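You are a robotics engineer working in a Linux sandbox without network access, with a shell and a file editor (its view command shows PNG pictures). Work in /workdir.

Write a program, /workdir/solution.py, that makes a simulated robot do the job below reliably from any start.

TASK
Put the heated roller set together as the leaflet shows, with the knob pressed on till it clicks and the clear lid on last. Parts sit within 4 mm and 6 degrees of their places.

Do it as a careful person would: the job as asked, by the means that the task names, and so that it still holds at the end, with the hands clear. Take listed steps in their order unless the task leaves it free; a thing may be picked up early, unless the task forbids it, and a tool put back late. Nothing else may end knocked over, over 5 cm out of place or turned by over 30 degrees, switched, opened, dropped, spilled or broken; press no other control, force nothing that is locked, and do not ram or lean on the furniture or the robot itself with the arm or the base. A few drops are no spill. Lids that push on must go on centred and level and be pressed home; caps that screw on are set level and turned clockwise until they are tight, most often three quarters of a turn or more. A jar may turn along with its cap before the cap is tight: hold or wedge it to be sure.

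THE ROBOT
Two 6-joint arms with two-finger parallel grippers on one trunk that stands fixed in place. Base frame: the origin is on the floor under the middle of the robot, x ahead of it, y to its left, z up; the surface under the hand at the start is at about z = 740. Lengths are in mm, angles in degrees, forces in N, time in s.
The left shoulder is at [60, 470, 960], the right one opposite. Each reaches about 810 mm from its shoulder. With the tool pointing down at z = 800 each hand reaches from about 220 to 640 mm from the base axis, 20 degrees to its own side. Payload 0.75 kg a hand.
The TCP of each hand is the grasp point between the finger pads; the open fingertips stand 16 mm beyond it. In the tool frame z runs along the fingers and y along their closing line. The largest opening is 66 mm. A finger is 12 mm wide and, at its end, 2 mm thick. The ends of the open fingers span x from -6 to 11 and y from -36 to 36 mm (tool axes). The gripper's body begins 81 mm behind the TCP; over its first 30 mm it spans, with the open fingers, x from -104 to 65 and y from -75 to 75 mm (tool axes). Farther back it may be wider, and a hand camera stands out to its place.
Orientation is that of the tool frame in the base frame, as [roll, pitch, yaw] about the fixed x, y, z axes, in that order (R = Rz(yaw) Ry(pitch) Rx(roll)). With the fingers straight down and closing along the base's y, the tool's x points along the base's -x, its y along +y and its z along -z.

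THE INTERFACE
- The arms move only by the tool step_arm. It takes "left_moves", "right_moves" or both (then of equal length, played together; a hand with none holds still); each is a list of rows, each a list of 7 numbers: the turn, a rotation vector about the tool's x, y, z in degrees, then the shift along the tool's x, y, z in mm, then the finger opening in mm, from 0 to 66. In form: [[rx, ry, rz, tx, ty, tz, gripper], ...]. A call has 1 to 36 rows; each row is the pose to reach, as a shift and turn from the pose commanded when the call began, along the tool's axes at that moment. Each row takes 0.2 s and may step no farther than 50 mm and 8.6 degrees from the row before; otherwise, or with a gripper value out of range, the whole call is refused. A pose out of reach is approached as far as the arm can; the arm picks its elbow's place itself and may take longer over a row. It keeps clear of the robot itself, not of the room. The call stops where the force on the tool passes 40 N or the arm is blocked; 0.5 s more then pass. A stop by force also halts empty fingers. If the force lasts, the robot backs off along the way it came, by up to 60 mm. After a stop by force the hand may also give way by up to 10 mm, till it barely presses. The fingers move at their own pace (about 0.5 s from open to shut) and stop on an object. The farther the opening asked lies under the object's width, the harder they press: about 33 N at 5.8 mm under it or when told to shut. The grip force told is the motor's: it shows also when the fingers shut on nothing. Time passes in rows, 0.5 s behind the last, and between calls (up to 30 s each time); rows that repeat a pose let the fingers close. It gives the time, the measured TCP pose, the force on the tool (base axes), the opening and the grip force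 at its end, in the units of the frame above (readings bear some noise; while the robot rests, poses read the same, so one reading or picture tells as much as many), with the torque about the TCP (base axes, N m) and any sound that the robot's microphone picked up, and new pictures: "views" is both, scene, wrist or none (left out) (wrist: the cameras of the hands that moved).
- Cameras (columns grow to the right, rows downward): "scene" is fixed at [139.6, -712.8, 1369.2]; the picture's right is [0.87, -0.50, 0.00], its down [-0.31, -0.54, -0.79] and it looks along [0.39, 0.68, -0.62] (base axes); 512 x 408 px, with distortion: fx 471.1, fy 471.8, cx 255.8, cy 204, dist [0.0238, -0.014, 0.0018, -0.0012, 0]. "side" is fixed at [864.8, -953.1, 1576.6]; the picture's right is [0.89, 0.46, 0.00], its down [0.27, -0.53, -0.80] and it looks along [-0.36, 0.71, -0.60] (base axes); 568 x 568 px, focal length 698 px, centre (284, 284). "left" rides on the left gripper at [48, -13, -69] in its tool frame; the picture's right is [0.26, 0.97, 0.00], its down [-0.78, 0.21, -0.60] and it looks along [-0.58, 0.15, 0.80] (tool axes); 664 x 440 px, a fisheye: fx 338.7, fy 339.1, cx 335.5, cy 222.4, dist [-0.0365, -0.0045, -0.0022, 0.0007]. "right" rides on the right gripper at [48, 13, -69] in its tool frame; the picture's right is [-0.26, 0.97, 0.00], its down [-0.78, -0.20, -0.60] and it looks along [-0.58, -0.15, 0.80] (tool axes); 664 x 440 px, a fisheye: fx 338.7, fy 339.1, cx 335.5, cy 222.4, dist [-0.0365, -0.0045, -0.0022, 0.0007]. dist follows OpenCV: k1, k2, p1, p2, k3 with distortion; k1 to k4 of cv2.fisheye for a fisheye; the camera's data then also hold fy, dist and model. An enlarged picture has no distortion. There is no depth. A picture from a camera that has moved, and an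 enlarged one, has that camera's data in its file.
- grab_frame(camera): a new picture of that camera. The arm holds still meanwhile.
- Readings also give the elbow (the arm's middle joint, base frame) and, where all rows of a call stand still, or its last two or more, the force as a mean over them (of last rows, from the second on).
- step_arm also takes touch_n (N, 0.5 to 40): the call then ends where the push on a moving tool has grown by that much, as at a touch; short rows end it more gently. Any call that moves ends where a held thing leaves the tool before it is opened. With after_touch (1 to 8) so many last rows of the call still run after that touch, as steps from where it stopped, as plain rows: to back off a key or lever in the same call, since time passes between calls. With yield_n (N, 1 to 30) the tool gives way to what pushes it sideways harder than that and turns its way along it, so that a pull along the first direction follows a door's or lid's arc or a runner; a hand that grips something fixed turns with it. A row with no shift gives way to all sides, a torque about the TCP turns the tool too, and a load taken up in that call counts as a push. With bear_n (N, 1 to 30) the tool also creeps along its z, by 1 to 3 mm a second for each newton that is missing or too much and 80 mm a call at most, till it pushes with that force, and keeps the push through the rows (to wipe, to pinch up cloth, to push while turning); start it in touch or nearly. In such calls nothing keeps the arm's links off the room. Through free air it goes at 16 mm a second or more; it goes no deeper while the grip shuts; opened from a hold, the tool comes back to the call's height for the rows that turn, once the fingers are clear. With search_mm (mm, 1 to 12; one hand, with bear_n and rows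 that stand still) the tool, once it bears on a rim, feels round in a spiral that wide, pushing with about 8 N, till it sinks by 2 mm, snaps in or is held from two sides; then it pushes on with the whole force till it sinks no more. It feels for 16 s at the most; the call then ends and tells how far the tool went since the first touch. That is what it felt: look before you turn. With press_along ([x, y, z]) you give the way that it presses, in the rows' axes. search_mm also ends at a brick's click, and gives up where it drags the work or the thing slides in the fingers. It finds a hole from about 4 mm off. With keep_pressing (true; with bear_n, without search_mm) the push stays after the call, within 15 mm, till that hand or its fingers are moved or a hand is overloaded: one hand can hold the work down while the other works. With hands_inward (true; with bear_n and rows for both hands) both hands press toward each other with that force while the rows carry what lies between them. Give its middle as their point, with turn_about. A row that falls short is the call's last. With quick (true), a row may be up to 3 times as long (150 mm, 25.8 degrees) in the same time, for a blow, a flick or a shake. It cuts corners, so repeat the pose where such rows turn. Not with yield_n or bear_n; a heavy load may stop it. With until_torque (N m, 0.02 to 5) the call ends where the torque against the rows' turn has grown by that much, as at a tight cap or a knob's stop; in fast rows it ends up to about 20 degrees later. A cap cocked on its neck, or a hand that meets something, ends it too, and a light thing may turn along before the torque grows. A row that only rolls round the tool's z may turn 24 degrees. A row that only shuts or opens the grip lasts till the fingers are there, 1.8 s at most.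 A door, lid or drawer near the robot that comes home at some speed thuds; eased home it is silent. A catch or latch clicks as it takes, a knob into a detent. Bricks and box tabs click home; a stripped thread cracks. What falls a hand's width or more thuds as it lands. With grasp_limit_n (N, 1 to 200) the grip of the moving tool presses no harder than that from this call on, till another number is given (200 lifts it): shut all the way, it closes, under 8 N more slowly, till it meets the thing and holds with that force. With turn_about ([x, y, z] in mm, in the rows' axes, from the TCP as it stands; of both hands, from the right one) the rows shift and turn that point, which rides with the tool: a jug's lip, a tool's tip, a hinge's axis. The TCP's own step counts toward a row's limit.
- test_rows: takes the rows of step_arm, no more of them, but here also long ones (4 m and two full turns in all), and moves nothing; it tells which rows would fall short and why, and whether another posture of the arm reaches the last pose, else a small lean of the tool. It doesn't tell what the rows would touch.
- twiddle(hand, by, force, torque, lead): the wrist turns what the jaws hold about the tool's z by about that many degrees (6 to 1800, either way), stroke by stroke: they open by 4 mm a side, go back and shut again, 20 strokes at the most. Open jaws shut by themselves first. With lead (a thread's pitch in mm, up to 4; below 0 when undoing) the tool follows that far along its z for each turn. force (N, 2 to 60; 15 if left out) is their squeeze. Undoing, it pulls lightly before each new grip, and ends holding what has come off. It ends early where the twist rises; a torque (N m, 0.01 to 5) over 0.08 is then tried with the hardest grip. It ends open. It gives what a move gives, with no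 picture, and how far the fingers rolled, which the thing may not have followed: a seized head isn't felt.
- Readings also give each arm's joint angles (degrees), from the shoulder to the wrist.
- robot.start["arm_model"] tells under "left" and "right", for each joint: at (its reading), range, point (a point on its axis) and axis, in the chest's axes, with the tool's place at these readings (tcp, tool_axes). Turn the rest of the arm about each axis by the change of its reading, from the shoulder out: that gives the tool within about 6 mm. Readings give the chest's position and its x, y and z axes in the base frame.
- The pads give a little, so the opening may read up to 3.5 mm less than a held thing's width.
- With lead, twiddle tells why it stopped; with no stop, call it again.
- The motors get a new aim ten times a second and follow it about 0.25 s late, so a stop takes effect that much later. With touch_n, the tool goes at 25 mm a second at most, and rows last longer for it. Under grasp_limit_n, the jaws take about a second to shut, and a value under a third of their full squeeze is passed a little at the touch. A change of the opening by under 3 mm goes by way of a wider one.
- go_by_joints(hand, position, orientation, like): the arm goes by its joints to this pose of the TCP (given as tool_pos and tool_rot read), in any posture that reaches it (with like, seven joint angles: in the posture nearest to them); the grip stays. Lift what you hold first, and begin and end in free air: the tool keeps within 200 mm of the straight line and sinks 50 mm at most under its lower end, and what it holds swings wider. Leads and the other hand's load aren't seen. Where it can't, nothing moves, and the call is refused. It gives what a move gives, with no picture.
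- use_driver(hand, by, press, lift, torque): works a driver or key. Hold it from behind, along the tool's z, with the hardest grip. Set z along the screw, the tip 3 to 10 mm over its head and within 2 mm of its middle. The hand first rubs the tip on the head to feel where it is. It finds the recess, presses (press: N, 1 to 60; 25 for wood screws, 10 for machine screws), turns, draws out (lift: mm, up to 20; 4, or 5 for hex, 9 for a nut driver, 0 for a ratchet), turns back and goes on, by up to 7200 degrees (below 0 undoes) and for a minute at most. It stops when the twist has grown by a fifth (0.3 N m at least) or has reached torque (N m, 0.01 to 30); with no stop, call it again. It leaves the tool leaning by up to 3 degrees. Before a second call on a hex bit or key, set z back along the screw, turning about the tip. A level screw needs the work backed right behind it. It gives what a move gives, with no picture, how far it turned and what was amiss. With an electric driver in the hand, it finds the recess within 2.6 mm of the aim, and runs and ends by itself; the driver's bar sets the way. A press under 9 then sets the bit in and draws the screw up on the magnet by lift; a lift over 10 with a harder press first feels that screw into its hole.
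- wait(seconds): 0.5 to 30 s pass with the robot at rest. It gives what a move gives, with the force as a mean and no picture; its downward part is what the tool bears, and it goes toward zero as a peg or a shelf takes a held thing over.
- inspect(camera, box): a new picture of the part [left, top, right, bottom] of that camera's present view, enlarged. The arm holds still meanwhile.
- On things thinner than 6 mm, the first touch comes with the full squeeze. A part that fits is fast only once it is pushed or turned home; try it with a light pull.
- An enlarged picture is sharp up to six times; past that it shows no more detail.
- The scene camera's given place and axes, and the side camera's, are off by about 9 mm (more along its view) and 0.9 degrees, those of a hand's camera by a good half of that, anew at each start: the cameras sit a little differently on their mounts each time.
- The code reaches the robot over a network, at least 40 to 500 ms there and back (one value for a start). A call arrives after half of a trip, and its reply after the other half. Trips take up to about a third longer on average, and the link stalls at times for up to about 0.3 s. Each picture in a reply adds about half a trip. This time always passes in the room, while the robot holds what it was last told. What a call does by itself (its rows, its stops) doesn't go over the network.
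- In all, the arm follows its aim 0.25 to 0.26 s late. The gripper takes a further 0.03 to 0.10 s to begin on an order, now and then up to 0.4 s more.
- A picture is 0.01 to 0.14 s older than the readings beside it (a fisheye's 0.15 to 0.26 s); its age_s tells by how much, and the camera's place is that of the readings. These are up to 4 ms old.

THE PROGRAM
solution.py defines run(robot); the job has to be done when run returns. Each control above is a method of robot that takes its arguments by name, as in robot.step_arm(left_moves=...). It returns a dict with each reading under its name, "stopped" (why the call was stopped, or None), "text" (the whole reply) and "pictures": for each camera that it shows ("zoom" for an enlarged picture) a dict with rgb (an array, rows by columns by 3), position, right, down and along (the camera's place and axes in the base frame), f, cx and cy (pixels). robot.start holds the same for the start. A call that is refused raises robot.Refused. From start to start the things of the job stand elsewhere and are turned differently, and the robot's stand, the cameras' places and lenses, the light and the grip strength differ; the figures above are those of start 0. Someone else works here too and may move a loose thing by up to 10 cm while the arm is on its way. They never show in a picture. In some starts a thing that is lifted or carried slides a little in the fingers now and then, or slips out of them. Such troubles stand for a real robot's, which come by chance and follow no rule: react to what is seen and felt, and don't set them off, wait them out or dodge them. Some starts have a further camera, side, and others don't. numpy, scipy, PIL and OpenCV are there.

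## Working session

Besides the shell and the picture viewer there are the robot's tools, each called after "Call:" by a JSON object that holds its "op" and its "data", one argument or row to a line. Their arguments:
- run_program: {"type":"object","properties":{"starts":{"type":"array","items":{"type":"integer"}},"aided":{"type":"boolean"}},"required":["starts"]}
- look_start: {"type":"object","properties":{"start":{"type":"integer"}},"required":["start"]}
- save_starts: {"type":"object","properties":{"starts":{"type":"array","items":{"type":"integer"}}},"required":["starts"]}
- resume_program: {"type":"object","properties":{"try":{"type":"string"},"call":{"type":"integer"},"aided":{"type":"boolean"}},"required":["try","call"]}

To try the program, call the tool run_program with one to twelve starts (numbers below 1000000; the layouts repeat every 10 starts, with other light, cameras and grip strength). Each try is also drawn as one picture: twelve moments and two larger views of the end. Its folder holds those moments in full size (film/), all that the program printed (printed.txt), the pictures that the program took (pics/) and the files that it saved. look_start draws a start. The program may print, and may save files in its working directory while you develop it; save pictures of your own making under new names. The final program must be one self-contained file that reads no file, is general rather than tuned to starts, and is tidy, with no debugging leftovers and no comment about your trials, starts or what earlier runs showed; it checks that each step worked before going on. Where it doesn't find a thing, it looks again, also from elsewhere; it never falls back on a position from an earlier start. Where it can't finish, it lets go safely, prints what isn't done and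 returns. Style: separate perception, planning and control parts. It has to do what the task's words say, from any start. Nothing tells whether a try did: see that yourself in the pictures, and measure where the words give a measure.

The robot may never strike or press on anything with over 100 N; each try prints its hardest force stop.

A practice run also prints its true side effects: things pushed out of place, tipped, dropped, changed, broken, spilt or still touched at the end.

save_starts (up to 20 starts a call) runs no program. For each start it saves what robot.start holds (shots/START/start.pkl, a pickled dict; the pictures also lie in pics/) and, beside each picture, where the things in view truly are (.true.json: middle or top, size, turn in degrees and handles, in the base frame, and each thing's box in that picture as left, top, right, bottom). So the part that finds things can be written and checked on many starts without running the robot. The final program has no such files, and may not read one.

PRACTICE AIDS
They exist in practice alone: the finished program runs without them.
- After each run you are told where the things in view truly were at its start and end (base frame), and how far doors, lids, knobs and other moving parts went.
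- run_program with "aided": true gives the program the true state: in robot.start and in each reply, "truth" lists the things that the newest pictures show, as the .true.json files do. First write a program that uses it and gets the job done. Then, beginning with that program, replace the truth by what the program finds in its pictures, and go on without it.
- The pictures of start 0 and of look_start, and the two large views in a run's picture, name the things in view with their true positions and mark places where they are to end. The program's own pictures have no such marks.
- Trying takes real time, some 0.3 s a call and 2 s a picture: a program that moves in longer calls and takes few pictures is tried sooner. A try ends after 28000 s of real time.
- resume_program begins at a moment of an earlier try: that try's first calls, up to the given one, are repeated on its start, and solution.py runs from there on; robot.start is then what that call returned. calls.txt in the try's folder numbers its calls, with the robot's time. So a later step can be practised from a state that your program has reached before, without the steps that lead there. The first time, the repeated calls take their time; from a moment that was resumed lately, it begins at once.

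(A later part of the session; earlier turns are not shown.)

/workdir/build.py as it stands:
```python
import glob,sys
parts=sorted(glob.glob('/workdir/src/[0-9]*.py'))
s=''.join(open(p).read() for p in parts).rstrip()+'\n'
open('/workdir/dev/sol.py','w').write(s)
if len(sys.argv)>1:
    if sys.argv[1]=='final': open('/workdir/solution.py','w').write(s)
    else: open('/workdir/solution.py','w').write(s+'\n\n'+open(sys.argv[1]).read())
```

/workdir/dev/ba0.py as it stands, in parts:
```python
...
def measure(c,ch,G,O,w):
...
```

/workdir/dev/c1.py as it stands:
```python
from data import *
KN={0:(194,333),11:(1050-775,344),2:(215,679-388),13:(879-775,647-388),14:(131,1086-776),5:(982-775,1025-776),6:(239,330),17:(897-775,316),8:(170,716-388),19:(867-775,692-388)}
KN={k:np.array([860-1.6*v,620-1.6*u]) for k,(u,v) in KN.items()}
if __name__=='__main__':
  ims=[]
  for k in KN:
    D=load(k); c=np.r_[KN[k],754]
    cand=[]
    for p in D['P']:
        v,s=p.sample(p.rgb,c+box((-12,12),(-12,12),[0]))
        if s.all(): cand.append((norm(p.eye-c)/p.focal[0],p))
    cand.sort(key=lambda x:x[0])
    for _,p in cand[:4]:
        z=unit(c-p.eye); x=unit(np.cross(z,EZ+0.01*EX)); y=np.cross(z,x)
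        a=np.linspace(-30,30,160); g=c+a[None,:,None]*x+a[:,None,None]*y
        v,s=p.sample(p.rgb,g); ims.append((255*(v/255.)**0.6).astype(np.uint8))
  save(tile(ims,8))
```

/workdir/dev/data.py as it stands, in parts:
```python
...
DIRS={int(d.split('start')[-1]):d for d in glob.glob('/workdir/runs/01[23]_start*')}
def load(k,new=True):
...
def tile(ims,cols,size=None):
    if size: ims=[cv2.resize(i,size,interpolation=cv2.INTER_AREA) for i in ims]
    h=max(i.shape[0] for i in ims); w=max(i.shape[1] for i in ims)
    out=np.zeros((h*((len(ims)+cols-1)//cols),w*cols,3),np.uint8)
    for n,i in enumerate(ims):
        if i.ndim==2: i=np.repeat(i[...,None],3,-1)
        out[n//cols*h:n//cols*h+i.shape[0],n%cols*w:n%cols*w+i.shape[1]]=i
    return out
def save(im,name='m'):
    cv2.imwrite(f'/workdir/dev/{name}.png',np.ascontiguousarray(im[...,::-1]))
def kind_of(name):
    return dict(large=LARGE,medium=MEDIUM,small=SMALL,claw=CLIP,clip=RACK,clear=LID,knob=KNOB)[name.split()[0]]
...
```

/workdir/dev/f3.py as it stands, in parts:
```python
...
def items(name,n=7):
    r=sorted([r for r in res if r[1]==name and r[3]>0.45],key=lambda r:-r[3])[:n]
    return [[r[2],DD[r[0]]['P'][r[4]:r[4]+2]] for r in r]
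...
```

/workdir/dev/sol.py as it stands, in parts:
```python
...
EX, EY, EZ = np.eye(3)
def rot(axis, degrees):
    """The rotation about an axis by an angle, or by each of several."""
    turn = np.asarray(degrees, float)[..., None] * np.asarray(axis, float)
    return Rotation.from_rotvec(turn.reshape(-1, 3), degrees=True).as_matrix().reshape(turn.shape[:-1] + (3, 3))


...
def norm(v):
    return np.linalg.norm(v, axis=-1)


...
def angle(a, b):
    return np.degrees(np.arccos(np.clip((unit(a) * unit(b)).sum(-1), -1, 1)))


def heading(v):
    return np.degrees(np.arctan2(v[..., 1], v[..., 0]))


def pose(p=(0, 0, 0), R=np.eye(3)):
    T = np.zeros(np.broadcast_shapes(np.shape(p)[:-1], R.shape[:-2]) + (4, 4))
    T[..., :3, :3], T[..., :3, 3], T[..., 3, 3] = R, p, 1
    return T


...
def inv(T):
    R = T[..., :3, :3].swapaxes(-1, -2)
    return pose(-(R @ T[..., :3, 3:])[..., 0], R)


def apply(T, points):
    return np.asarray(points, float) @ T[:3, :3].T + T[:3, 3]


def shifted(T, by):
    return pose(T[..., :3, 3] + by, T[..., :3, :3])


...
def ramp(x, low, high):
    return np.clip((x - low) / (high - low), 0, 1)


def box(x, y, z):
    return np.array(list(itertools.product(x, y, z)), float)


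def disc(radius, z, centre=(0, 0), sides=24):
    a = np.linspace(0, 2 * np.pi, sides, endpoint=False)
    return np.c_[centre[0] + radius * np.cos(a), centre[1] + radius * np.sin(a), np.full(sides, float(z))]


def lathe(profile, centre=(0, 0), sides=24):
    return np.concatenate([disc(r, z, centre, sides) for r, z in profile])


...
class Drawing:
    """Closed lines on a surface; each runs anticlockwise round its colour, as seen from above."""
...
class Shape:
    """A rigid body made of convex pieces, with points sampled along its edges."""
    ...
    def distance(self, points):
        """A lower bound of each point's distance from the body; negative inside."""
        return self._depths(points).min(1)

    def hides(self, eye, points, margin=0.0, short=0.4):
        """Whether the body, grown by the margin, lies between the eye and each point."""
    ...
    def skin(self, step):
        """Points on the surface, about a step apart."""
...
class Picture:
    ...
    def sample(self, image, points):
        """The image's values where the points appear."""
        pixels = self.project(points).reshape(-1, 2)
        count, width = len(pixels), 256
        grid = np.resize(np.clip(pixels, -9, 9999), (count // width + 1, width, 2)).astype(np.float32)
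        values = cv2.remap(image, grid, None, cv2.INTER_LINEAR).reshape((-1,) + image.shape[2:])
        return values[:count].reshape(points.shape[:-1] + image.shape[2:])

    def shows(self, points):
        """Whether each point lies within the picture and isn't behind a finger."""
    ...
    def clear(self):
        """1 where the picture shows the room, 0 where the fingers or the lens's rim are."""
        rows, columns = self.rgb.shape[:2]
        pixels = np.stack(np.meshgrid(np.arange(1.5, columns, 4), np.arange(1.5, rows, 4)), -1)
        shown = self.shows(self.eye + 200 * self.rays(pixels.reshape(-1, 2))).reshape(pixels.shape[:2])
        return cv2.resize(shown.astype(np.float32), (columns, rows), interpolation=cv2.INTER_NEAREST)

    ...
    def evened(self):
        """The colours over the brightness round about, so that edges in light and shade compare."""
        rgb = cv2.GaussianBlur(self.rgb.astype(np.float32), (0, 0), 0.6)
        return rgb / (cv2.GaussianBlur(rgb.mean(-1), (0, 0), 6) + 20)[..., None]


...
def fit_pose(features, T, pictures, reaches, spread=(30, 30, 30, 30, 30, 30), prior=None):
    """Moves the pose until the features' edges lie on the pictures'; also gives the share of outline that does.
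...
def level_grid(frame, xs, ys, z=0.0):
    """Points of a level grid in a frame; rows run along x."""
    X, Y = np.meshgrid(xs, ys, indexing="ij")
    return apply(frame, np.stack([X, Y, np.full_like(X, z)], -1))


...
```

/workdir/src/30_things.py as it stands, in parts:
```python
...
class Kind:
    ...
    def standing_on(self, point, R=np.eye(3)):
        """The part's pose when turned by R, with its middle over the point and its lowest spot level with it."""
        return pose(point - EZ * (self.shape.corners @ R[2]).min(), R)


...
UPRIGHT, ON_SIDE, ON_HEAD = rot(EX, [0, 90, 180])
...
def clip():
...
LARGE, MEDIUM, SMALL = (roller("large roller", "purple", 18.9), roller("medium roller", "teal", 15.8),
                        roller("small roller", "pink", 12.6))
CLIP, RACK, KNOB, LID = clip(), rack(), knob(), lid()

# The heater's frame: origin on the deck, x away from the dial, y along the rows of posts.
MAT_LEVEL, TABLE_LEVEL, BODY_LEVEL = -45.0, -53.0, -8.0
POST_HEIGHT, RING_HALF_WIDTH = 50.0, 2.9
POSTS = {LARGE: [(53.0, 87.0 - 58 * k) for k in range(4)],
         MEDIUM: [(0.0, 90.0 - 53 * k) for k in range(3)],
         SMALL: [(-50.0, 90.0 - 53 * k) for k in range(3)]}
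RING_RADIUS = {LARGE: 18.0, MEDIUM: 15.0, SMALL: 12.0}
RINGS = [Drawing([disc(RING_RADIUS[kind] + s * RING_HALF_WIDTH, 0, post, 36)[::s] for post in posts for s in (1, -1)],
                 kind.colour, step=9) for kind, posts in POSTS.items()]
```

```bash
cd /workdir; python3 - <<'EOF'
s=open('src/30_things.py').read()
a=s.index("# The heater's frame")
s=s[:a]+'''# The heater's frame: origin on the deck, x away from the dial, y along the rows of posts.
MAT_LEVEL, TABLE_LEVEL, BODY_LEVEL, POST_HEIGHT = -45.0, -53.0, -8.0, 50.0
POSTS = {LARGE: [(53.0, 87.0 - 58 * k) for k in range(4)],
         MEDIUM: [(0.0, 90.0 - 53 * k) for k in range(3)],
         SMALL: [(-50.0, 90.0 - 53 * k) for k in range(3)]}
RING_RADIUS = {LARGE: 18.0, MEDIUM: 15.0, SMALL: 12.0}
RINGS = [Drawing([disc(RING_RADIUS[kind] + s * 2.9, 0, post, 36)[::s] for post in posts for s in (1, -1)],
                 kind.colour, step=9) for kind, posts in POSTS.items()]
WELL, SHAFT, DECK = np.array([-21.5, -78.9]), np.array([-103.8, -77.2]), np.array([2.2, 0.0])
HEATER_BODY = Shape([box((-128, 90), (-130, 130), (MAT_LEVEL, BODY_LEVEL)), box((-76, 80.5), (-119, 119), (BODY_LEVEL, 0))], step=50)
HEATER_PIECES = (HEATER_BODY.pieces + [box((-72, 29.5), (-103, -54.5), (0, 5.5)), lathe([(3.5, BODY_LEVEL), (3.5, 2)], SHAFT)]
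                 + [lathe([(0.4 * RING_RADIUS[kind], z) for z in (0, POST_HEIGHT)], post) for kind in POSTS for post in POSTS[kind]])

# The places in the order of the leaflet; the clips go on from the far end, where the hand has least room.
PLACES = [(kind, kind.standing_on(np.array([*point, level]), R)) for kind, points, level, R in
          [(kind, posts, 0, UPRIGHT) for kind, posts in POSTS.items()]
          + [(RACK, [WELL], 0, rot(EZ, 90)), (CLIP, [WELL + (x, 0) for x in (33, 11, -11, -33)], 3.6, rot(EZ, 90)),
             (KNOB, [SHAFT], BODY_LEVEL, UPRIGHT), (LID, [DECK], BODY_LEVEL, UPRIGHT)] for point in points]

# The bench round the heater, in the same frame, and the leaflet in the frame of its foot.
MAT, MAT_BORDER, TABLE = np.array([[-228, 102], [-391, 391]]), 6.5, np.array([[-277, 420], [-605, 545]])
BASKET = box((108, 340), (-620, -425), (TABLE_LEVEL, TABLE_LEVEL + 110))
WALL = box((-800, 800), (560, 700), (TABLE_LEVEL, 700))
LEAFLET_WIDTH, LEAFLET_SLOPE, LEAFLET_DEPTH = 420.0, 1.85, 145.0


def within(area, points, margin=0.0):
    return ((points[..., :2] > area[:, 0] + margin) & (points[..., :2] < area[:, 1] - margin)).all(-1)


def ground_level(points):
    return np.where(within(MAT, points), MAT_LEVEL, TABLE_LEVEL)


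'''
open('src/30_things.py','w').write(s)
EOF
cat > src/50_scene.py <<'EOF'
# ======================================================================================
# Perception: finding the parts on the bench
# ======================================================================================

def shade(rgb):
    """A colour as the logarithms of red over green, of blue over green and of its brightness."""
    return np.log(np.asarray(rgb, np.float32) + 4) @ np.float32([[1, 0, 1 / 3], [-1, -1, 1 / 3], [0, 1, 1 / 3]])


# Shades as against the mat's.
SHADES = {name: np.float32(value) for name, value in dict(
    mat=(0, 0, 0), table=(0.06, -0.15, 0.4), border=(0.27, -0.45, 0.3), purple=(0.36, 0.37, 0), teal=(-0.6, -0.18, -0.1),
    pink=(0.6, 0.06, 0), amber=(0.4, -0.85, -0.1), grey=(0.11, -0.13, 0.35), slate=(0.14, -0.03, -0.27)).items()}


def blurred(image, sigma):
    return cv2.GaussianBlur(np.asarray(image, np.float32), (0, 0), sigma)


class Overview:
    """The bench as seen from above, put together from pictures; its rows run along the heater's x."""

    CELL = 2.5

    def __init__(self, pictures, heater):
        self.pictures, self.heater = pictures, heater
        self.cells = level_grid(np.eye(4), np.arange(-320, 280, self.CELL), np.arange(-640, 600, self.CELL))
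        bare = np.where(within(MAT, self.cells)[..., None], SHADES["border"], SHADES["table"])
        self.bare = blurred(np.where(within(MAT, self.cells, MAT_BORDER)[..., None], SHADES["mat"], bare), 1)
        self.odd, self.seen = self._merge(ground_level(self.cells) + 4, self._oddness)

    def _merge(self, level, measure):
        """A measure's mean over the pictures at a level, near and steep views counting most, and their weight."""
        local = self.cells + EZ * np.asarray(level)[..., None]
        points, total, weights = apply(self.heater, local), 0.0, 1e-4
        for picture in self.pictures:
            sight = picture.eye - points
            reach = norm(sight)
            weight = picture.sample(picture.clear, points) * (sight[..., 2] / reach) ** 3 * (300 / reach) ** 2
            near = (weight > 0) & (norm(local) < 300)
            weight[near] *= ~HEATER_BODY.hides(apply(inv(self.heater), picture.eye), local[near], 3.0)
            value, weight = measure(picture, points, weight)
            total, weights = total + value * weight[..., None], weights + weight
        return total / weights[..., None], weights

    def _oddness(self, picture, points, weight):
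        """How the shade differs from that of the bare bench, in this picture's light."""
        odd, weight = picture.sample(shade(picture.rgb), points) - self.bare, weight * within(TABLE, self.cells, 2)
        sure = (weight > 0.1 * weight.max()) & (self.cells[..., 0] < MAT[0, 1])
        if sure.sum() < 500:
            return odd, 0 * weight
        light = np.median(odd[sure], 0)
        plain = (sure & (norm((odd - light) / (0.09, 0.09, 0.5)) < 1))[::4, ::4, None]
        drift = blurred((odd - light)[::4, ::4] * plain, 5) / (blurred(plain, 5)[..., None] + 0.02)
        return odd - light - cv2.resize(drift, odd.shape[1::-1]), weight

    def _likeness(self, colour):
        """How much of the way from the bare bench's hue to this colour's each cell has gone."""
        full, odd = (SHADES[colour] - self.bare)[..., :2], blurred(self.odd, 1)[..., :2]
        share = (odd * full).sum(-1) / ((full ** 2).sum(-1) + 0.002)
        astray = norm(odd - np.minimum(share, 1.5)[..., None] * full)
        return np.clip(share, -0.3, 1) / (1 + (astray / (0.03 + 0.2 * norm(full))) ** 4)

    def _matches(self, view, template, size, yaws, count, apart):
        """The best places for a template, as (score, pose in the heater's frame)."""
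        steps = self.CELL * np.arange(-(size // self.CELL), size // self.CELL + 1)
        plane = level_grid(np.eye(4), steps, steps)
        scores = np.array([cv2.filter2D(np.float32(view), -1, np.float32(template(plane @ rot(EZ, yaw))), borderType=cv2.BORDER_CONSTANT)
                           for yaw in yaws])
        best, matches = scores.max(0), []
        for _ in range(count):
            at = np.unravel_index(best.argmax(), best.shape)
            matches.append((best[at], pose(self.cells[at], rot(EZ, yaws[scores[:, at[0], at[1]].argmax()]))))
            best[norm(self.cells - self.cells[at]) < apart] = -np.inf
        return matches

    def spots(self, kind, count):
        """Where parts of a kind may be, as (score, upright pose on the ground)."""
        half = np.array([kind.width, kind.length]) / 2
        if kind is LID:
            def lines(picture, points, weight):
                bright = picture.evened.mean(-1)
                return picture.sample(np.clip(bright - cv2.medianBlur(bright, 5), 0, 0.04) / 0.04, points)[..., None], weight

            view = blurred(self._merge(MAT_LEVEL + 78, lines)[0], 1)
            matches = self._matches(view, lambda p: contrast(np.abs((np.abs(p[..., :2]) - half).max(-1) + 1), 4, 12), 165, range(0, 180, 3), count, 15)
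        elif kind is RACK:
            matches = self._matches(self._likeness("grey"), lambda p: contrast((np.abs(p[..., :2]) - half).max(-1), 0, 10), 65, range(0, 180, 10), count, 40)
        else:
            matches = self._matches(self._likeness(kind.colour), lambda p: contrast(norm(p), half[0], 45), 50, [0], count, 30)
        return [(score, self.heater @ shifted(T, EZ * ground_level(T[:3, 3]))) for score, T in matches]

    def leaflet(self):
        """The pose of the leaflet's foot in the heater's frame."""
        def foot(p):
            sheet = within(np.array([[0, 30], [-LEAFLET_WIDTH / 2, LEAFLET_WIDTH / 2]]), p)
            return sheet - 0.8 * within(np.array([[-20, 30], [-LEAFLET_WIDTH / 2 - 40, LEAFLET_WIDTH / 2 + 40]]), p) * ~sheet

        view = ramp(self.odd[..., 2], 0, 0.35) * (self.cells[..., 0] > MAT[0, 1])
        return shifted(self._matches(view, foot, 260, range(-16, 17, 2), 1, 0)[0][1], EZ * TABLE_LEVEL)


def contrast(distance, inner, outer):
    """A template that gives the mean within the inner distance less the mean from there to the outer one."""
    inside, round_it = distance <= inner, (distance > inner) & (distance < outer)
    return inside / inside.sum() - round_it / round_it.sum()


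EOF
python3 build.py; cd dev; cat > s1.py <<'EOF'
from data import *
from c1 import KN
ims=[]
for k in sorted(DIRS,key=lambda k:k%10):
    D=load(k); H=D['H']; t0=time.time(); O=Overview([p for p in D['P'] if p.tag!='close'],H); t1=time.time()
    th=[(kind_of(t['name']),np.array(t['centre'])[:2]) for t in D['things']]+[(KNOB,KN[k])]
    line=[]
    for K in (LARGE,MEDIUM,SMALL,CLIP,RACK,KNOB,LID):
        tr=np.array([c for kk,c in th if kk is K]); sp=O.spots(K,len(tr)+2)
        line.append(K.name[:3]+' '+' '.join('%.2f%s'%(s,'*' if norm(tr-T[:2,3]).min()<24 else '') for s,T in sp))
    L=O.leaflet(); print(k,' | '.join(line),L[:2,3],heading(L[:3,0]).round(),'%.1f %.1f'%(t1-t0,time.time()-t1))
    if k in (0,13,5,6):
        o=O.odd; g=o[...,2]-(o[...,0]+o[...,1])/3*1; rgb=np.stack([g*.3+o[...,0]*2,g*.3,g*.3+o[...,1]*2],-1)
        ims.append(np.clip(128+200*rgb,0,255).astype(np.uint8)[::-1,::-1])
        ims+=[np.clip(60+190*O._likeness(c),0,255).astype(np.uint8)[::-1,::-1] for c in ('grey','slate')]
save(tile(ims,3))
EOF
OMP_NUM_THREADS=1 python3 s1.py
```

```text
0 lar 0.70* 0.67* 0.63* 0.49* 0.42 0.24 | med 0.78* 0.70* 0.45* 0.30 0.21 | sma 0.76* 0.74* 0.72* 0.67* 0.35 | cli 0.76* 0.75* 0.74* 0.61* 0.13 0.12 | rac 0.76* 0.36 0.35 | kno 0.67* 0.61 0.57 | lid 0.15* 0.10 0.09* [102.5 -17.5] 2.0 1.6 1.8
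11 lar 0.66* 0.60* 0.51 0.46* 0.44* 0.28 | med 0.73* 0.55* 0.53* 0.26 0.22 | sma 0.80* 0.64* 0.56* 0.40 0.37 | cli 0.75* 0.73* 0.71* 0.59* 0.11 0.11 | rac 0.66* 0.32 0.28 | kno 0.75 0.72* 0.69 | lid 0.14* 0.09 0.09* [172.5  40. ] 6.0 1.3 1.6
2 lar 0.69* 0.68* 0.60* 0.51* 0.19 0.18 | med 0.60* 0.58* 0.52* 0.48 0.27 | sma 0.65* 0.64* 0.63* 0.35 0.32 | cli 0.76* 0.73* 0.70* 0.64* 0.16 0.15 | rac 0.53* 0.32 0.24 | kno 0.79* 0.55 0.53 | lid 0.18* 0.09* 0.09* [245.  142.5] -2.0 1.2 1.7
13 lar 0.66* 0.61* 0.57* 0.56* 0.53* 0.35* | med 0.77* 0.70* 0.54* 0.26 0.24 | sma 0.68* 0.68* 0.64* 0.43 0.38 | cli 0.77* 0.72* 0.71* 0.70* 0.26 0.12 | rac 0.73* 0.34 0.33 | kno 0.57 0.54 0.50 | lid 0.17* 0.09 0.09 [247.5  30. ] -2.0 1.4 1.8
14 lar 0.58* 0.54* 0.54* 0.48* 0.23 0.22 | med 0.75* 0.75* 0.62* 0.21 0.18 | sma 0.78* 0.69* 0.68* 0.33 0.27 | cli 0.74* 0.69* 0.61* 0.32* 0.13 0.12 | rac 0.76* 0.40 0.39 | kno 0.80* 0.64 0.64 | lid 0.14* 0.09 0.09 [245.   77.5] -2.0 1.4 1.8
5 lar 0.64* 0.59* 0.57* 0.36* 0.33 0.24 | med 0.68* 0.65* 0.59* 0.26 0.22 | sma 0.72* 0.69* 0.69* 0.31 0.26 | cli 0.73* 0.72* 0.68* 0.60* 0.16 0.13 | rac 0.49* 0.32 0.30 | kno 0.81* 0.60 0.60 | lid 0.14 0.13* 0.12 [105. -15.] -2.0 1.4 1.8
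6 lar 0.64* 0.64* 0.62* 0.54* 0.50* 0.27 | med 0.72* 0.71* 0.38 0.36* 0.25 | sma 0.79* 0.75* 0.67* 0.34 0.28 | cli 0.75* 0.74* 0.69* 0.67* 0.16 0.10 | rac 0.44* 0.28 0.25 | kno 0.62* 0.54 0.51 | lid 0.14* 0.08* 0.08 [162.5 -55. ] 6.0 1.3 1.7
17 lar 0.66* 0.65* 0.60* 0.50 0.48* 0.46 | med 0.74* 0.70* 0.69* 0.63* 0.15 | sma 0.74* 0.71* 0.63* 0.34 0.24 | cli 0.73* 0.72* 0.69* 0.65* 0.12 0.11 | rac 0.69* 0.32 0.31 | kno 0.76* 0.57 0.42 | lid 0.15* 0.09 0.08* [ 245. -105.] 2.0 1.2 1.6
8 lar 0.61* 0.58* 0.52* 0.51* 0.24 0.22 | med 0.63* 0.56* 0.54* 0.42 0.27 | sma 0.80* 0.67* 0.66* 0.38 0.26 | cli 0.77* 0.73* 0.70* 0.59* 0.22 0.14 | rac 0.63* 0.31 0.25 | kno 0.61 0.57 0.55 | lid 0.18* 0.11 0.10* [107.5 -22.5] 2.0 1.2 1.6
19 lar 0.66* 0.52 0.52* 0.44* 0.40* 0.20 | med 0.81* 0.81* 0.65* 0.24 0.23 | sma 0.76* 0.69* 0.68* 0.34 0.27 | cli 0.75* 0.73* 0.72* 0.69* 0.19 0.14 | rac 0.68* 0.33 0.28 | kno 0.63* 0.51 0.50 | lid 0.16* 0.09 0.08 [110.   0.] -4.0 1.2 1.6
```

View /workdir/dev/m.png

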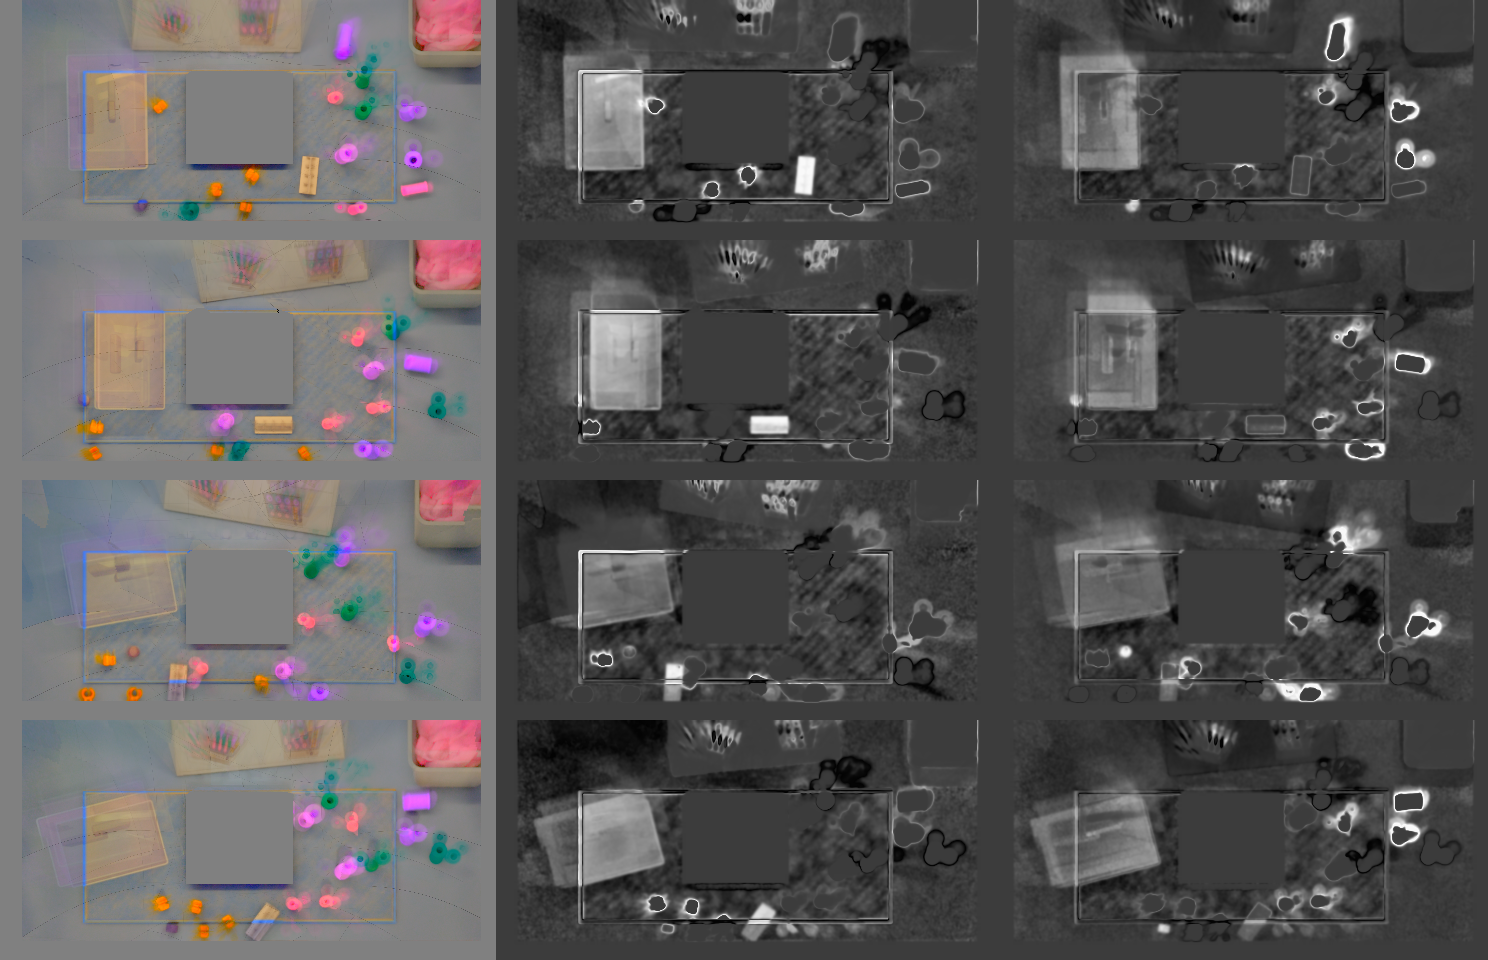

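```bash
cd /workdir; cat > src/50_scene.py <<'EOF'
# ======================================================================================
# Perception: finding the parts on the bench
# ======================================================================================

def shade(rgb):
    """A colour as the logarithms of red over green, of blue over green and of its brightness."""
    return np.log(np.asarray(rgb, np.float32) + 4) @ np.float32([[1, 0, 1 / 3], [-1, -1, 1 / 3], [0, 1, 1 / 3]])


# Shades as against the mat's.
MAT_SHADE, BORDER_SHADE, TABLE_SHADE = np.float32([(0, 0, 0), (0.27, -0.45, 0.3), (0.06, -0.15, 0.4)])
SHADES = dict(purple=(0.36, 0.37, 0), teal=(-0.6, -0.18, -0.1), pink=(0.6, 0.06, 0), amber=(0.4, -0.85, -0.1),
              grey=(0.11, -0.13, 0.4), slate=(0.14, -0.03, -0.27), paper=(0.07, -0.22, 0.85))
SHADE_SCALE = np.float32([1, 1, 0.1])


def blurred(image, sigma):
    return cv2.GaussianBlur(np.asarray(image, np.float32), (0, 0), sigma)


def contrast(distance, inner, outer):
    """A template that gives the mean within the inner distance less the mean from there to the outer one."""
    inside, round_it = distance <= inner, (distance > inner) & (distance < outer)
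    return inside / inside.sum() - round_it / round_it.sum()


class Overview:
    """The bench as seen from above, put together from pictures; its rows run along the heater's x."""

    CELL = 2.5
    IN_THE_WAY = Shape([HEATER_BODY.pieces[0], box((-66, 74), (-108, 108), (0, 62))], step=50)

    def __init__(self, pictures, heater):
        self.pictures, self.heater = pictures, heater
        self.cells = level_grid(np.eye(4), np.arange(-310, 260, self.CELL), np.arange(-630, 570, self.CELL))
        bare = np.where(within(MAT, self.cells)[..., None], BORDER_SHADE, TABLE_SHADE)
        self.bare = blurred(np.where(within(MAT, self.cells, MAT_BORDER)[..., None], MAT_SHADE, bare), 1)
        likeness = self._merge(ground_level(self.cells) + 4, self._likeness)
        self.likeness = dict(zip(SHADES, np.moveaxis(likeness, -1, 0)))

    def _merge(self, level, measure):
        """A measure's mean over the pictures at a level; near and steep views count most."""
        local = self.cells + EZ * np.asarray(level)[..., None]
        points, total, weights = apply(self.heater, local), 0.0, 0.01
        for picture in self.pictures:
            sight = picture.eye - points
            reach = norm(sight)
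            weight = picture.sample(picture.clear, points) * (sight[..., 2] / reach) ** 2 * np.minimum(300 / reach, 1) ** 2
            near = (weight > 0) & (norm(local) < 400)
            weight[near] *= ~self.IN_THE_WAY.hides(apply(inv(self.heater), picture.eye), local[near], 3.0)
            value, weight = measure(picture, points, weight)
            total, weights = total + value * np.float32(weight)[..., None], weights + weight
        return total / weights[..., None]

    def _likeness(self, picture, points, weight):
        """For each shade, how far a cell has gone toward it from the bare bench's, in this picture's light."""
        odd, weight = blurred(picture.sample(shade(picture.rgb), points), 0.7) - self.bare, weight * within(TABLE, self.cells, 2)
        sure = (weight > 0.1 * weight.max()) & (self.cells[..., 0] < MAT[0, 1])
        if sure.sum() < 500:
            return np.zeros(len(SHADES)), 0 * weight
        odd -= np.median(odd[sure], 0)
        plain = (sure & (norm(odd / (0.09, 0.09, 0.5)) < 1))[::4, ::4, None]
        odd -= cv2.resize(blurred(odd[::4, ::4] * plain, 5) / (blurred(plain, 5)[..., None] + 0.02), odd.shape[1::-1])
        odd *= SHADE_SCALE
        full = (np.float32(list(SHADES.values())) - self.bare[..., None, :]) * SHADE_SCALE
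        size, toward = np.einsum("...k,...k", full, full), np.einsum("...sk,...k->...s", full, odd)
        share = np.clip(toward / (size + 0.001), 0, 1.5)
        astray = (odd ** 2).sum(-1)[..., None] - 2 * share * toward + share ** 2 * size
        return np.minimum(share, 1) / (1 + (astray / (0.002 + 0.05 * size)) ** 2), weight

    def _matches(self, view, template, size, yaws, count, apart):
        """The best places for a template, as poses in the heater's frame."""
        steps = self.CELL * np.arange(-(size // self.CELL), size // self.CELL + 1)
        plane = level_grid(np.eye(4), steps, steps)
        scores = np.array([cv2.filter2D(np.float32(view), -1, np.float32(template(plane @ rot(EZ, yaw))), borderType=cv2.BORDER_CONSTANT)
                           for yaw in yaws])
        best, matches = scores.max(0), []
        for _ in range(count):
            at = np.unravel_index(best.argmax(), best.shape)
            matches.append((best[at], pose(self.cells[at], rot(EZ, yaws[scores[:, at[0], at[1]].argmax()]))))
            best[norm(self.cells - self.cells[at]) < apart] = -np.inf
        return matches

    def spots(self, kind, count):
        """Places on the ground where parts of a kind may be, with how much they look like it; best first."""
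        def beyond(points):
            return (np.abs(points[..., :2]) - (kind.width / 2, kind.length / 2)).max(-1)

        def bright_lines(picture, points, weight):
            bright = picture.evened.mean(-1)
            return picture.sample(ramp(bright - cv2.medianBlur(bright, 5), 0, 0.04), points)[..., None], weight

        if kind is LID:
            view = 4 * blurred(self._merge(MAT_LEVEL + 78, bright_lines), 1)
            matches = self._matches(view, lambda p: contrast(np.abs(beyond(p) + 1), 4, 12), 165, range(0, 180, 3), count, 12)
        elif kind is RACK:
            matches = self._matches(self.likeness["grey"], lambda p: contrast(beyond(p), 0, 10), 65, range(0, 180, 10), count, 40)
        else:
            matches = self._matches(self.likeness[kind.colour], lambda p: contrast(norm(p), kind.width / 2, 45), 50, [0], count, 30)
        return [(score, self.heater @ shifted(T, EZ * ground_level(T[:3, 3]))) for score, T in matches]

    def leaflet(self):
        """The pose of the leaflet's foot in the heater's frame."""
        def foot(points):
            beyond = np.maximum(np.abs(points[..., 0] - 15) - 15, np.abs(points[..., 1]) - LEAFLET_WIDTH / 2)
            return contrast(np.where(points[..., 0] < 30, beyond, np.inf), 0, 25)

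        view = self.likeness["paper"] * (self.cells[..., 0] > MAT[0, 1])
        return shifted(self._matches(view, foot, 260, range(-16, 17, 2), 1, 0)[0][1], EZ * TABLE_LEVEL)


def best_views(pictures, point, radius, count):
    """The pictures that show a place best, from different sides."""
    around = point + box((-radius, radius), (-radius, radius), (0, 20))
    sights = np.array([picture.eye - point for picture in pictures])
    worth = np.array([picture.shows(around).mean() ** 2 * picture.focal[0] for picture in pictures]) * sights[:, 2] / norm(sights) ** 2
    chosen = []
    while len(chosen) < count and worth.max() > 0.15:
        chosen.append(worth.argmax())
        worth = worth * ramp(angle(sights, sights[chosen[-1]]), 0.1, 20)
    return [pictures[k] for k in chosen]


LOOSE = (10, 10, 4, 10, 10, 20)


def find_pose(kind, spot, pictures):
    """How a part lies at a spot on the ground, of all the ways it can; and the share of its outline that fits."""
    turns = [spot[:3, :3]] if kind is LID else kind.rests
    fits = [fit_pose(kind.features, kind.standing_on(spot[:3, 3], R), pictures, (10, 6, 4), LOOSE) for R in turns]
    fits = [fit_pose(kind.features, T, pictures, (6, 4, 2.5, 2), LOOSE) for T, _ in sorted(fits, key=lambda fit: -fit[1])[:3]]
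    return max(fits, key=lambda fit: fit[1])


class Part:
    def __init__(self, kind, T):
        self.kind, self.pose, self.placed = kind, T, False

    def overlaps(self, other):
        mine = apply(self.pose, self.kind.shape.skin(8.0))
        return (other.kind.shape.distance(apply(inv(other.pose), mine)) < -3).any() or norm(self.pose[:3, 3] - other.pose[:3, 3]) < 15


def find_parts(overview, wanted):
    """The loose parts in an overview; at most so many of each kind as are wanted."""
    parts = []
    for kind, count in wanted.items():
        candidates = []
        for score, spot in overview.spots(kind, count + 4):
            pictures = best_views(overview.pictures, spot[:3, 3], 0.6 * kind.radius, 5)
            if score > 0.15 and pictures:
                T, share = find_pose(kind, spot, pictures)
                candidates.append((share + 0.3 * score, share, Part(kind, T), score))
        for _, share, part, score in sorted(candidates, key=lambda candidate: -candidate[0]):
            part.dbg = (share, score)
            if share > 0.35 and count and not any(part.overlaps(other) for other in parts):
                parts.append(part)
                count -= 1
            elif not any(part.overlaps(other) for other in parts): REJ.append(part)
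    return parts

REJ = []


EOF
python3 build.py; cd dev; cat > s2.py <<'EOF'
from data import *
from c1 import KN
import sol
ks=sorted(DIRS,key=lambda k:k%10)[int(sys.argv[1])::2]; R={}
for k in ks:
    D=load(k); H=D['H']; t0=time.time(); O=Overview([p for p in D['P'] if p.tag!='close'],H); t1=time.time()
    th=[(kind_of(t['name']),np.array(t['centre']),t['tilt']) for t in D['things']]+[(KNOB,np.r_[KN[k],755],-1)]
    sol.REJ.clear(); parts=find_parts(O,{LARGE:4,MEDIUM:3,SMALL:3,CLIP:4,RACK:1,LID:1,KNOB:1})
    near=lambda p:min([t for t in th if t[0] is p.kind],key=lambda t:norm(t[1]-p.pose[:3,3]))
    off=np.median([p.pose[:3,3]-near(p)[1] for p in parts],0); line=[]
    for p in parts:
        t=near(p); e=norm(p.pose[:3,3]-off-t[1]); tl=angle(p.pose[:3,2],EZ); tl=min(tl,180-tl)
        line.append('%s %.2f/%.2f'%(p.kind.name[:2],*p.dbg)+(' !e%.0f'%e if e>4.5 else '')+(' !t%.0f(%d)'%(tl,t[2]) if abs(tl-t[2])>5 else ''))
    L=O.leaflet(); print(k,len(parts),', '.join(line),'\n   rej',', '.join('%s %.2f/%.2f'%(p.kind.name[:2],*p.dbg) for p in sol.REJ if p.dbg[0]>.25),L[:2,3],heading(L[:3,0]).round(),'%.1f %.1f'%(t1-t0,time.time()-t1),flush=True)
    pickle.dump(dict(parts=[(p.kind.name,p.pose) for p in parts],leaflet=L),open(DIRS[k]+'/parts.pkl','wb'))
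EOF
export OMP_NUM_THREADS=1; (python3 s2.py 0 > sa.txt 2>&1 &) ; python3 s2.py 1; sleep 8; cat sa.txt
```

```text
11 17 la 1.00/0.55, la 0.91/0.45, la 0.83/0.53, la 0.82/0.43, me 0.93/0.56, me 0.89/0.51, me 0.84/0.51, sm 0.99/0.66, sm 0.80/0.45, sm 0.63/0.78 !e6, cl 0.93/0.64, cl 0.91/0.60, cl 0.90/0.56, cl 0.87/0.60, ra 0.90/0.54, li 0.91/0.63, kn 0.97/0.66 !e7 
   rej la 0.26/0.18, ra 0.45/0.24, ra 0.40/0.27, ra 0.41/0.22, ra 0.30/0.23 [170.  40.] 6.0 2.3 15.9
13 17 la 0.93/0.59, la 0.90/0.54, la 0.85/0.48, la 0.81/0.45, me 0.92/0.63, me 0.88/0.51, me 0.85/0.55, sm 0.99/0.67, sm 0.97/0.64, sm 0.98/0.61, cl 0.97/0.58, cl 0.94/0.60, cl 0.92/0.59, cl 0.84/0.67, ra 0.92/0.54, li 0.89/0.77, kn 0.63/0.46 
   rej sm 0.35/0.28, ra 0.43/0.25, ra 0.42/0.26, ra 0.29/0.18 [ 152.5 -115. ] 8.0 2.3 19.3
5 17 la 0.92/0.51, la 0.86/0.51, la 0.85/0.51 !e6, la 0.90/0.27, me 0.91/0.53, me 0.88/0.59 !e5, me 0.85/0.50, sm 0.99/0.65, sm 0.96/0.66, sm 0.96/0.60, cl 0.98/0.66 !e6, cl 0.94/0.67 !e7, cl 0.93/0.60, cl 0.89/0.59 !e6, ra 0.88/0.48, li 0.74/0.54 !e5, kn 0.95/0.56 !e6 
   rej sm 0.30/0.18, ra 0.41/0.33, ra 0.38/0.19, ra 0.27/0.19, ra 0.25/0.17, li 0.32/0.43, kn 0.45/0.20 [172.5 -17.5] -10.0 2.3 17.2
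17 17 la 0.85/0.47, la 0.82/0.50, la 0.77/0.48, la 0.54/0.56 !e20, me 0.89/0.68, me 0.91/0.58, me 0.85/0.51, sm 1.00/0.67, sm 0.99/0.60, sm 0.95/0.66, cl 0.97/0.64, cl 0.97/0.60, cl 0.95/0.58, cl 0.92/0.66, ra 0.92/0.54, li 0.90/0.63, kn 0.92/0.57 !e11 
   rej sm 0.39/0.28, ra 0.45/0.24, ra 0.41/0.26, ra 0.36/0.21, ra 0.25/0.20, li 0.26/0.30 [147.5  42.5] -6.0 2.6 16.0
19 17 la 0.81/0.50, la 0.80/0.50, la 0.81/0.45, la 0.77/0.42, me 0.83/0.61, me 0.87/0.45, me 0.82/0.58, sm 0.98/0.67, sm 0.91/0.65, sm 0.80/0.69, cl 1.00/0.66, cl 0.95/0.61, cl 0.92/0.58, cl 0.84/0.63, ra 0.84/0.67, li 0.86/0.67, kn 0.77/0.50 !e16 !t88(-1) 
   rej sm 0.38/0.28, sm 0.35/0.17, ra 0.43/0.29, ra 0.40/0.29, ra 0.31/0.21, kn 0.51/0.24 [165.  45.] -6.0 1.9 14.3
0 17 la 0.93/0.57, la 0.92/0.50, la 0.85/0.56, la 0.83/0.50, me 0.97/0.53, me 0.88/0.63, me 0.90/0.40, sm 0.97/0.62, sm 0.91/0.66, sm 0.58/0.75 !e19, cl 0.96/0.64, cl 0.96/0.59, cl 0.90/0.61, cl 0.89/0.62, ra 0.84/0.68, li 0.77/0.65, kn 0.79/0.60 !e7 !t89(-1) 
   rej sm 0.39/0.25, ra 0.39/0.32, ra 0.40/0.19, ra 0.34/0.31, ra 0.37/0.20, kn 0.44/0.17 [152.5  57.5] 0.0 2.2 17.2
2 17 la 0.95/0.58, la 0.93/0.58, la 0.85/0.49, la 0.87/0.41, me 0.95/0.57, me 0.86/0.49, me 0.85/0.47, sm 0.99/0.67, sm 0.98/0.60, sm 0.97/0.64, cl 0.97/0.58, cl 0.95/0.58, cl 0.94/0.58, cl 0.87/0.52, ra 0.94/0.54, li 0.85/0.77, kn 0.98/0.57 
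   rej sm 0.38/0.28, ra 0.48/0.29, ra 0.33/0.18, ra 0.30/0.29, ra 0.26/0.21, kn 0.34/0.17 [137.5  15. ] 2.0 2.5 17.8
14 17 la 0.96/0.51, la 0.93/0.54, la 0.86/0.47, la 0.76/0.37, me 0.97/0.63, me 0.92/0.53, me 0.89/0.49, sm 0.99/0.67, sm 0.96/0.66, sm 0.92/0.61, cl 0.96/0.66, cl 0.93/0.59, cl 0.92/0.60, cl 0.80/0.43, ra 0.94/0.59, li 0.77/0.53, kn 0.90/0.52 !e9 
   rej sm 0.40/0.25, ra 0.44/0.30, ra 0.42/0.28, ra 0.38/0.23, ra 0.36/0.23, kn 0.26/0.16 [132.5 -45. ] -2.0 2.3 17.4
6 17 la 0.87/0.51, la 0.86/0.51, la 0.81/0.60, la 0.70/0.46, me 0.81/0.53, me 0.81/0.52, me 0.81/0.39, sm 0.97/0.65, sm 0.96/0.63, sm 0.95/0.64, cl 0.99/0.64, cl 0.95/0.63, cl 0.92/0.57, cl 0.91/0.51, ra 0.89/0.46, li 0.84/0.63, kn 0.87/0.53 !e8 !t88(-1) 
   rej sm 0.35/0.25, sm 0.32/0.18, ra 0.44/0.25, ra 0.33/0.22, ra 0.31/0.17 [160. -55.] 6.0 2.3 16.1
8 17 la 0.91/0.52, la 0.87/0.45, la 0.76/0.50, la 0.75/0.39, me 0.88/0.51, me 0.88/0.48, me 0.82/0.50, sm 0.99/0.65, sm 0.98/0.67, sm 0.92/0.71, cl 0.93/0.62, cl 0.93/0.58, cl 0.89/0.60 !e5, cl 0.84/0.52, ra 0.87/0.63, li 0.87/0.77 !e5, kn 0.78/0.56 !e6 !t87(-1) 
   rej sm 0.43/0.30, ra 0.45/0.30, ra 0.45/0.25, ra 0.29/0.22, kn 0.56/0.24 [147.5  97.5] 2.0 2.0 14.1
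```

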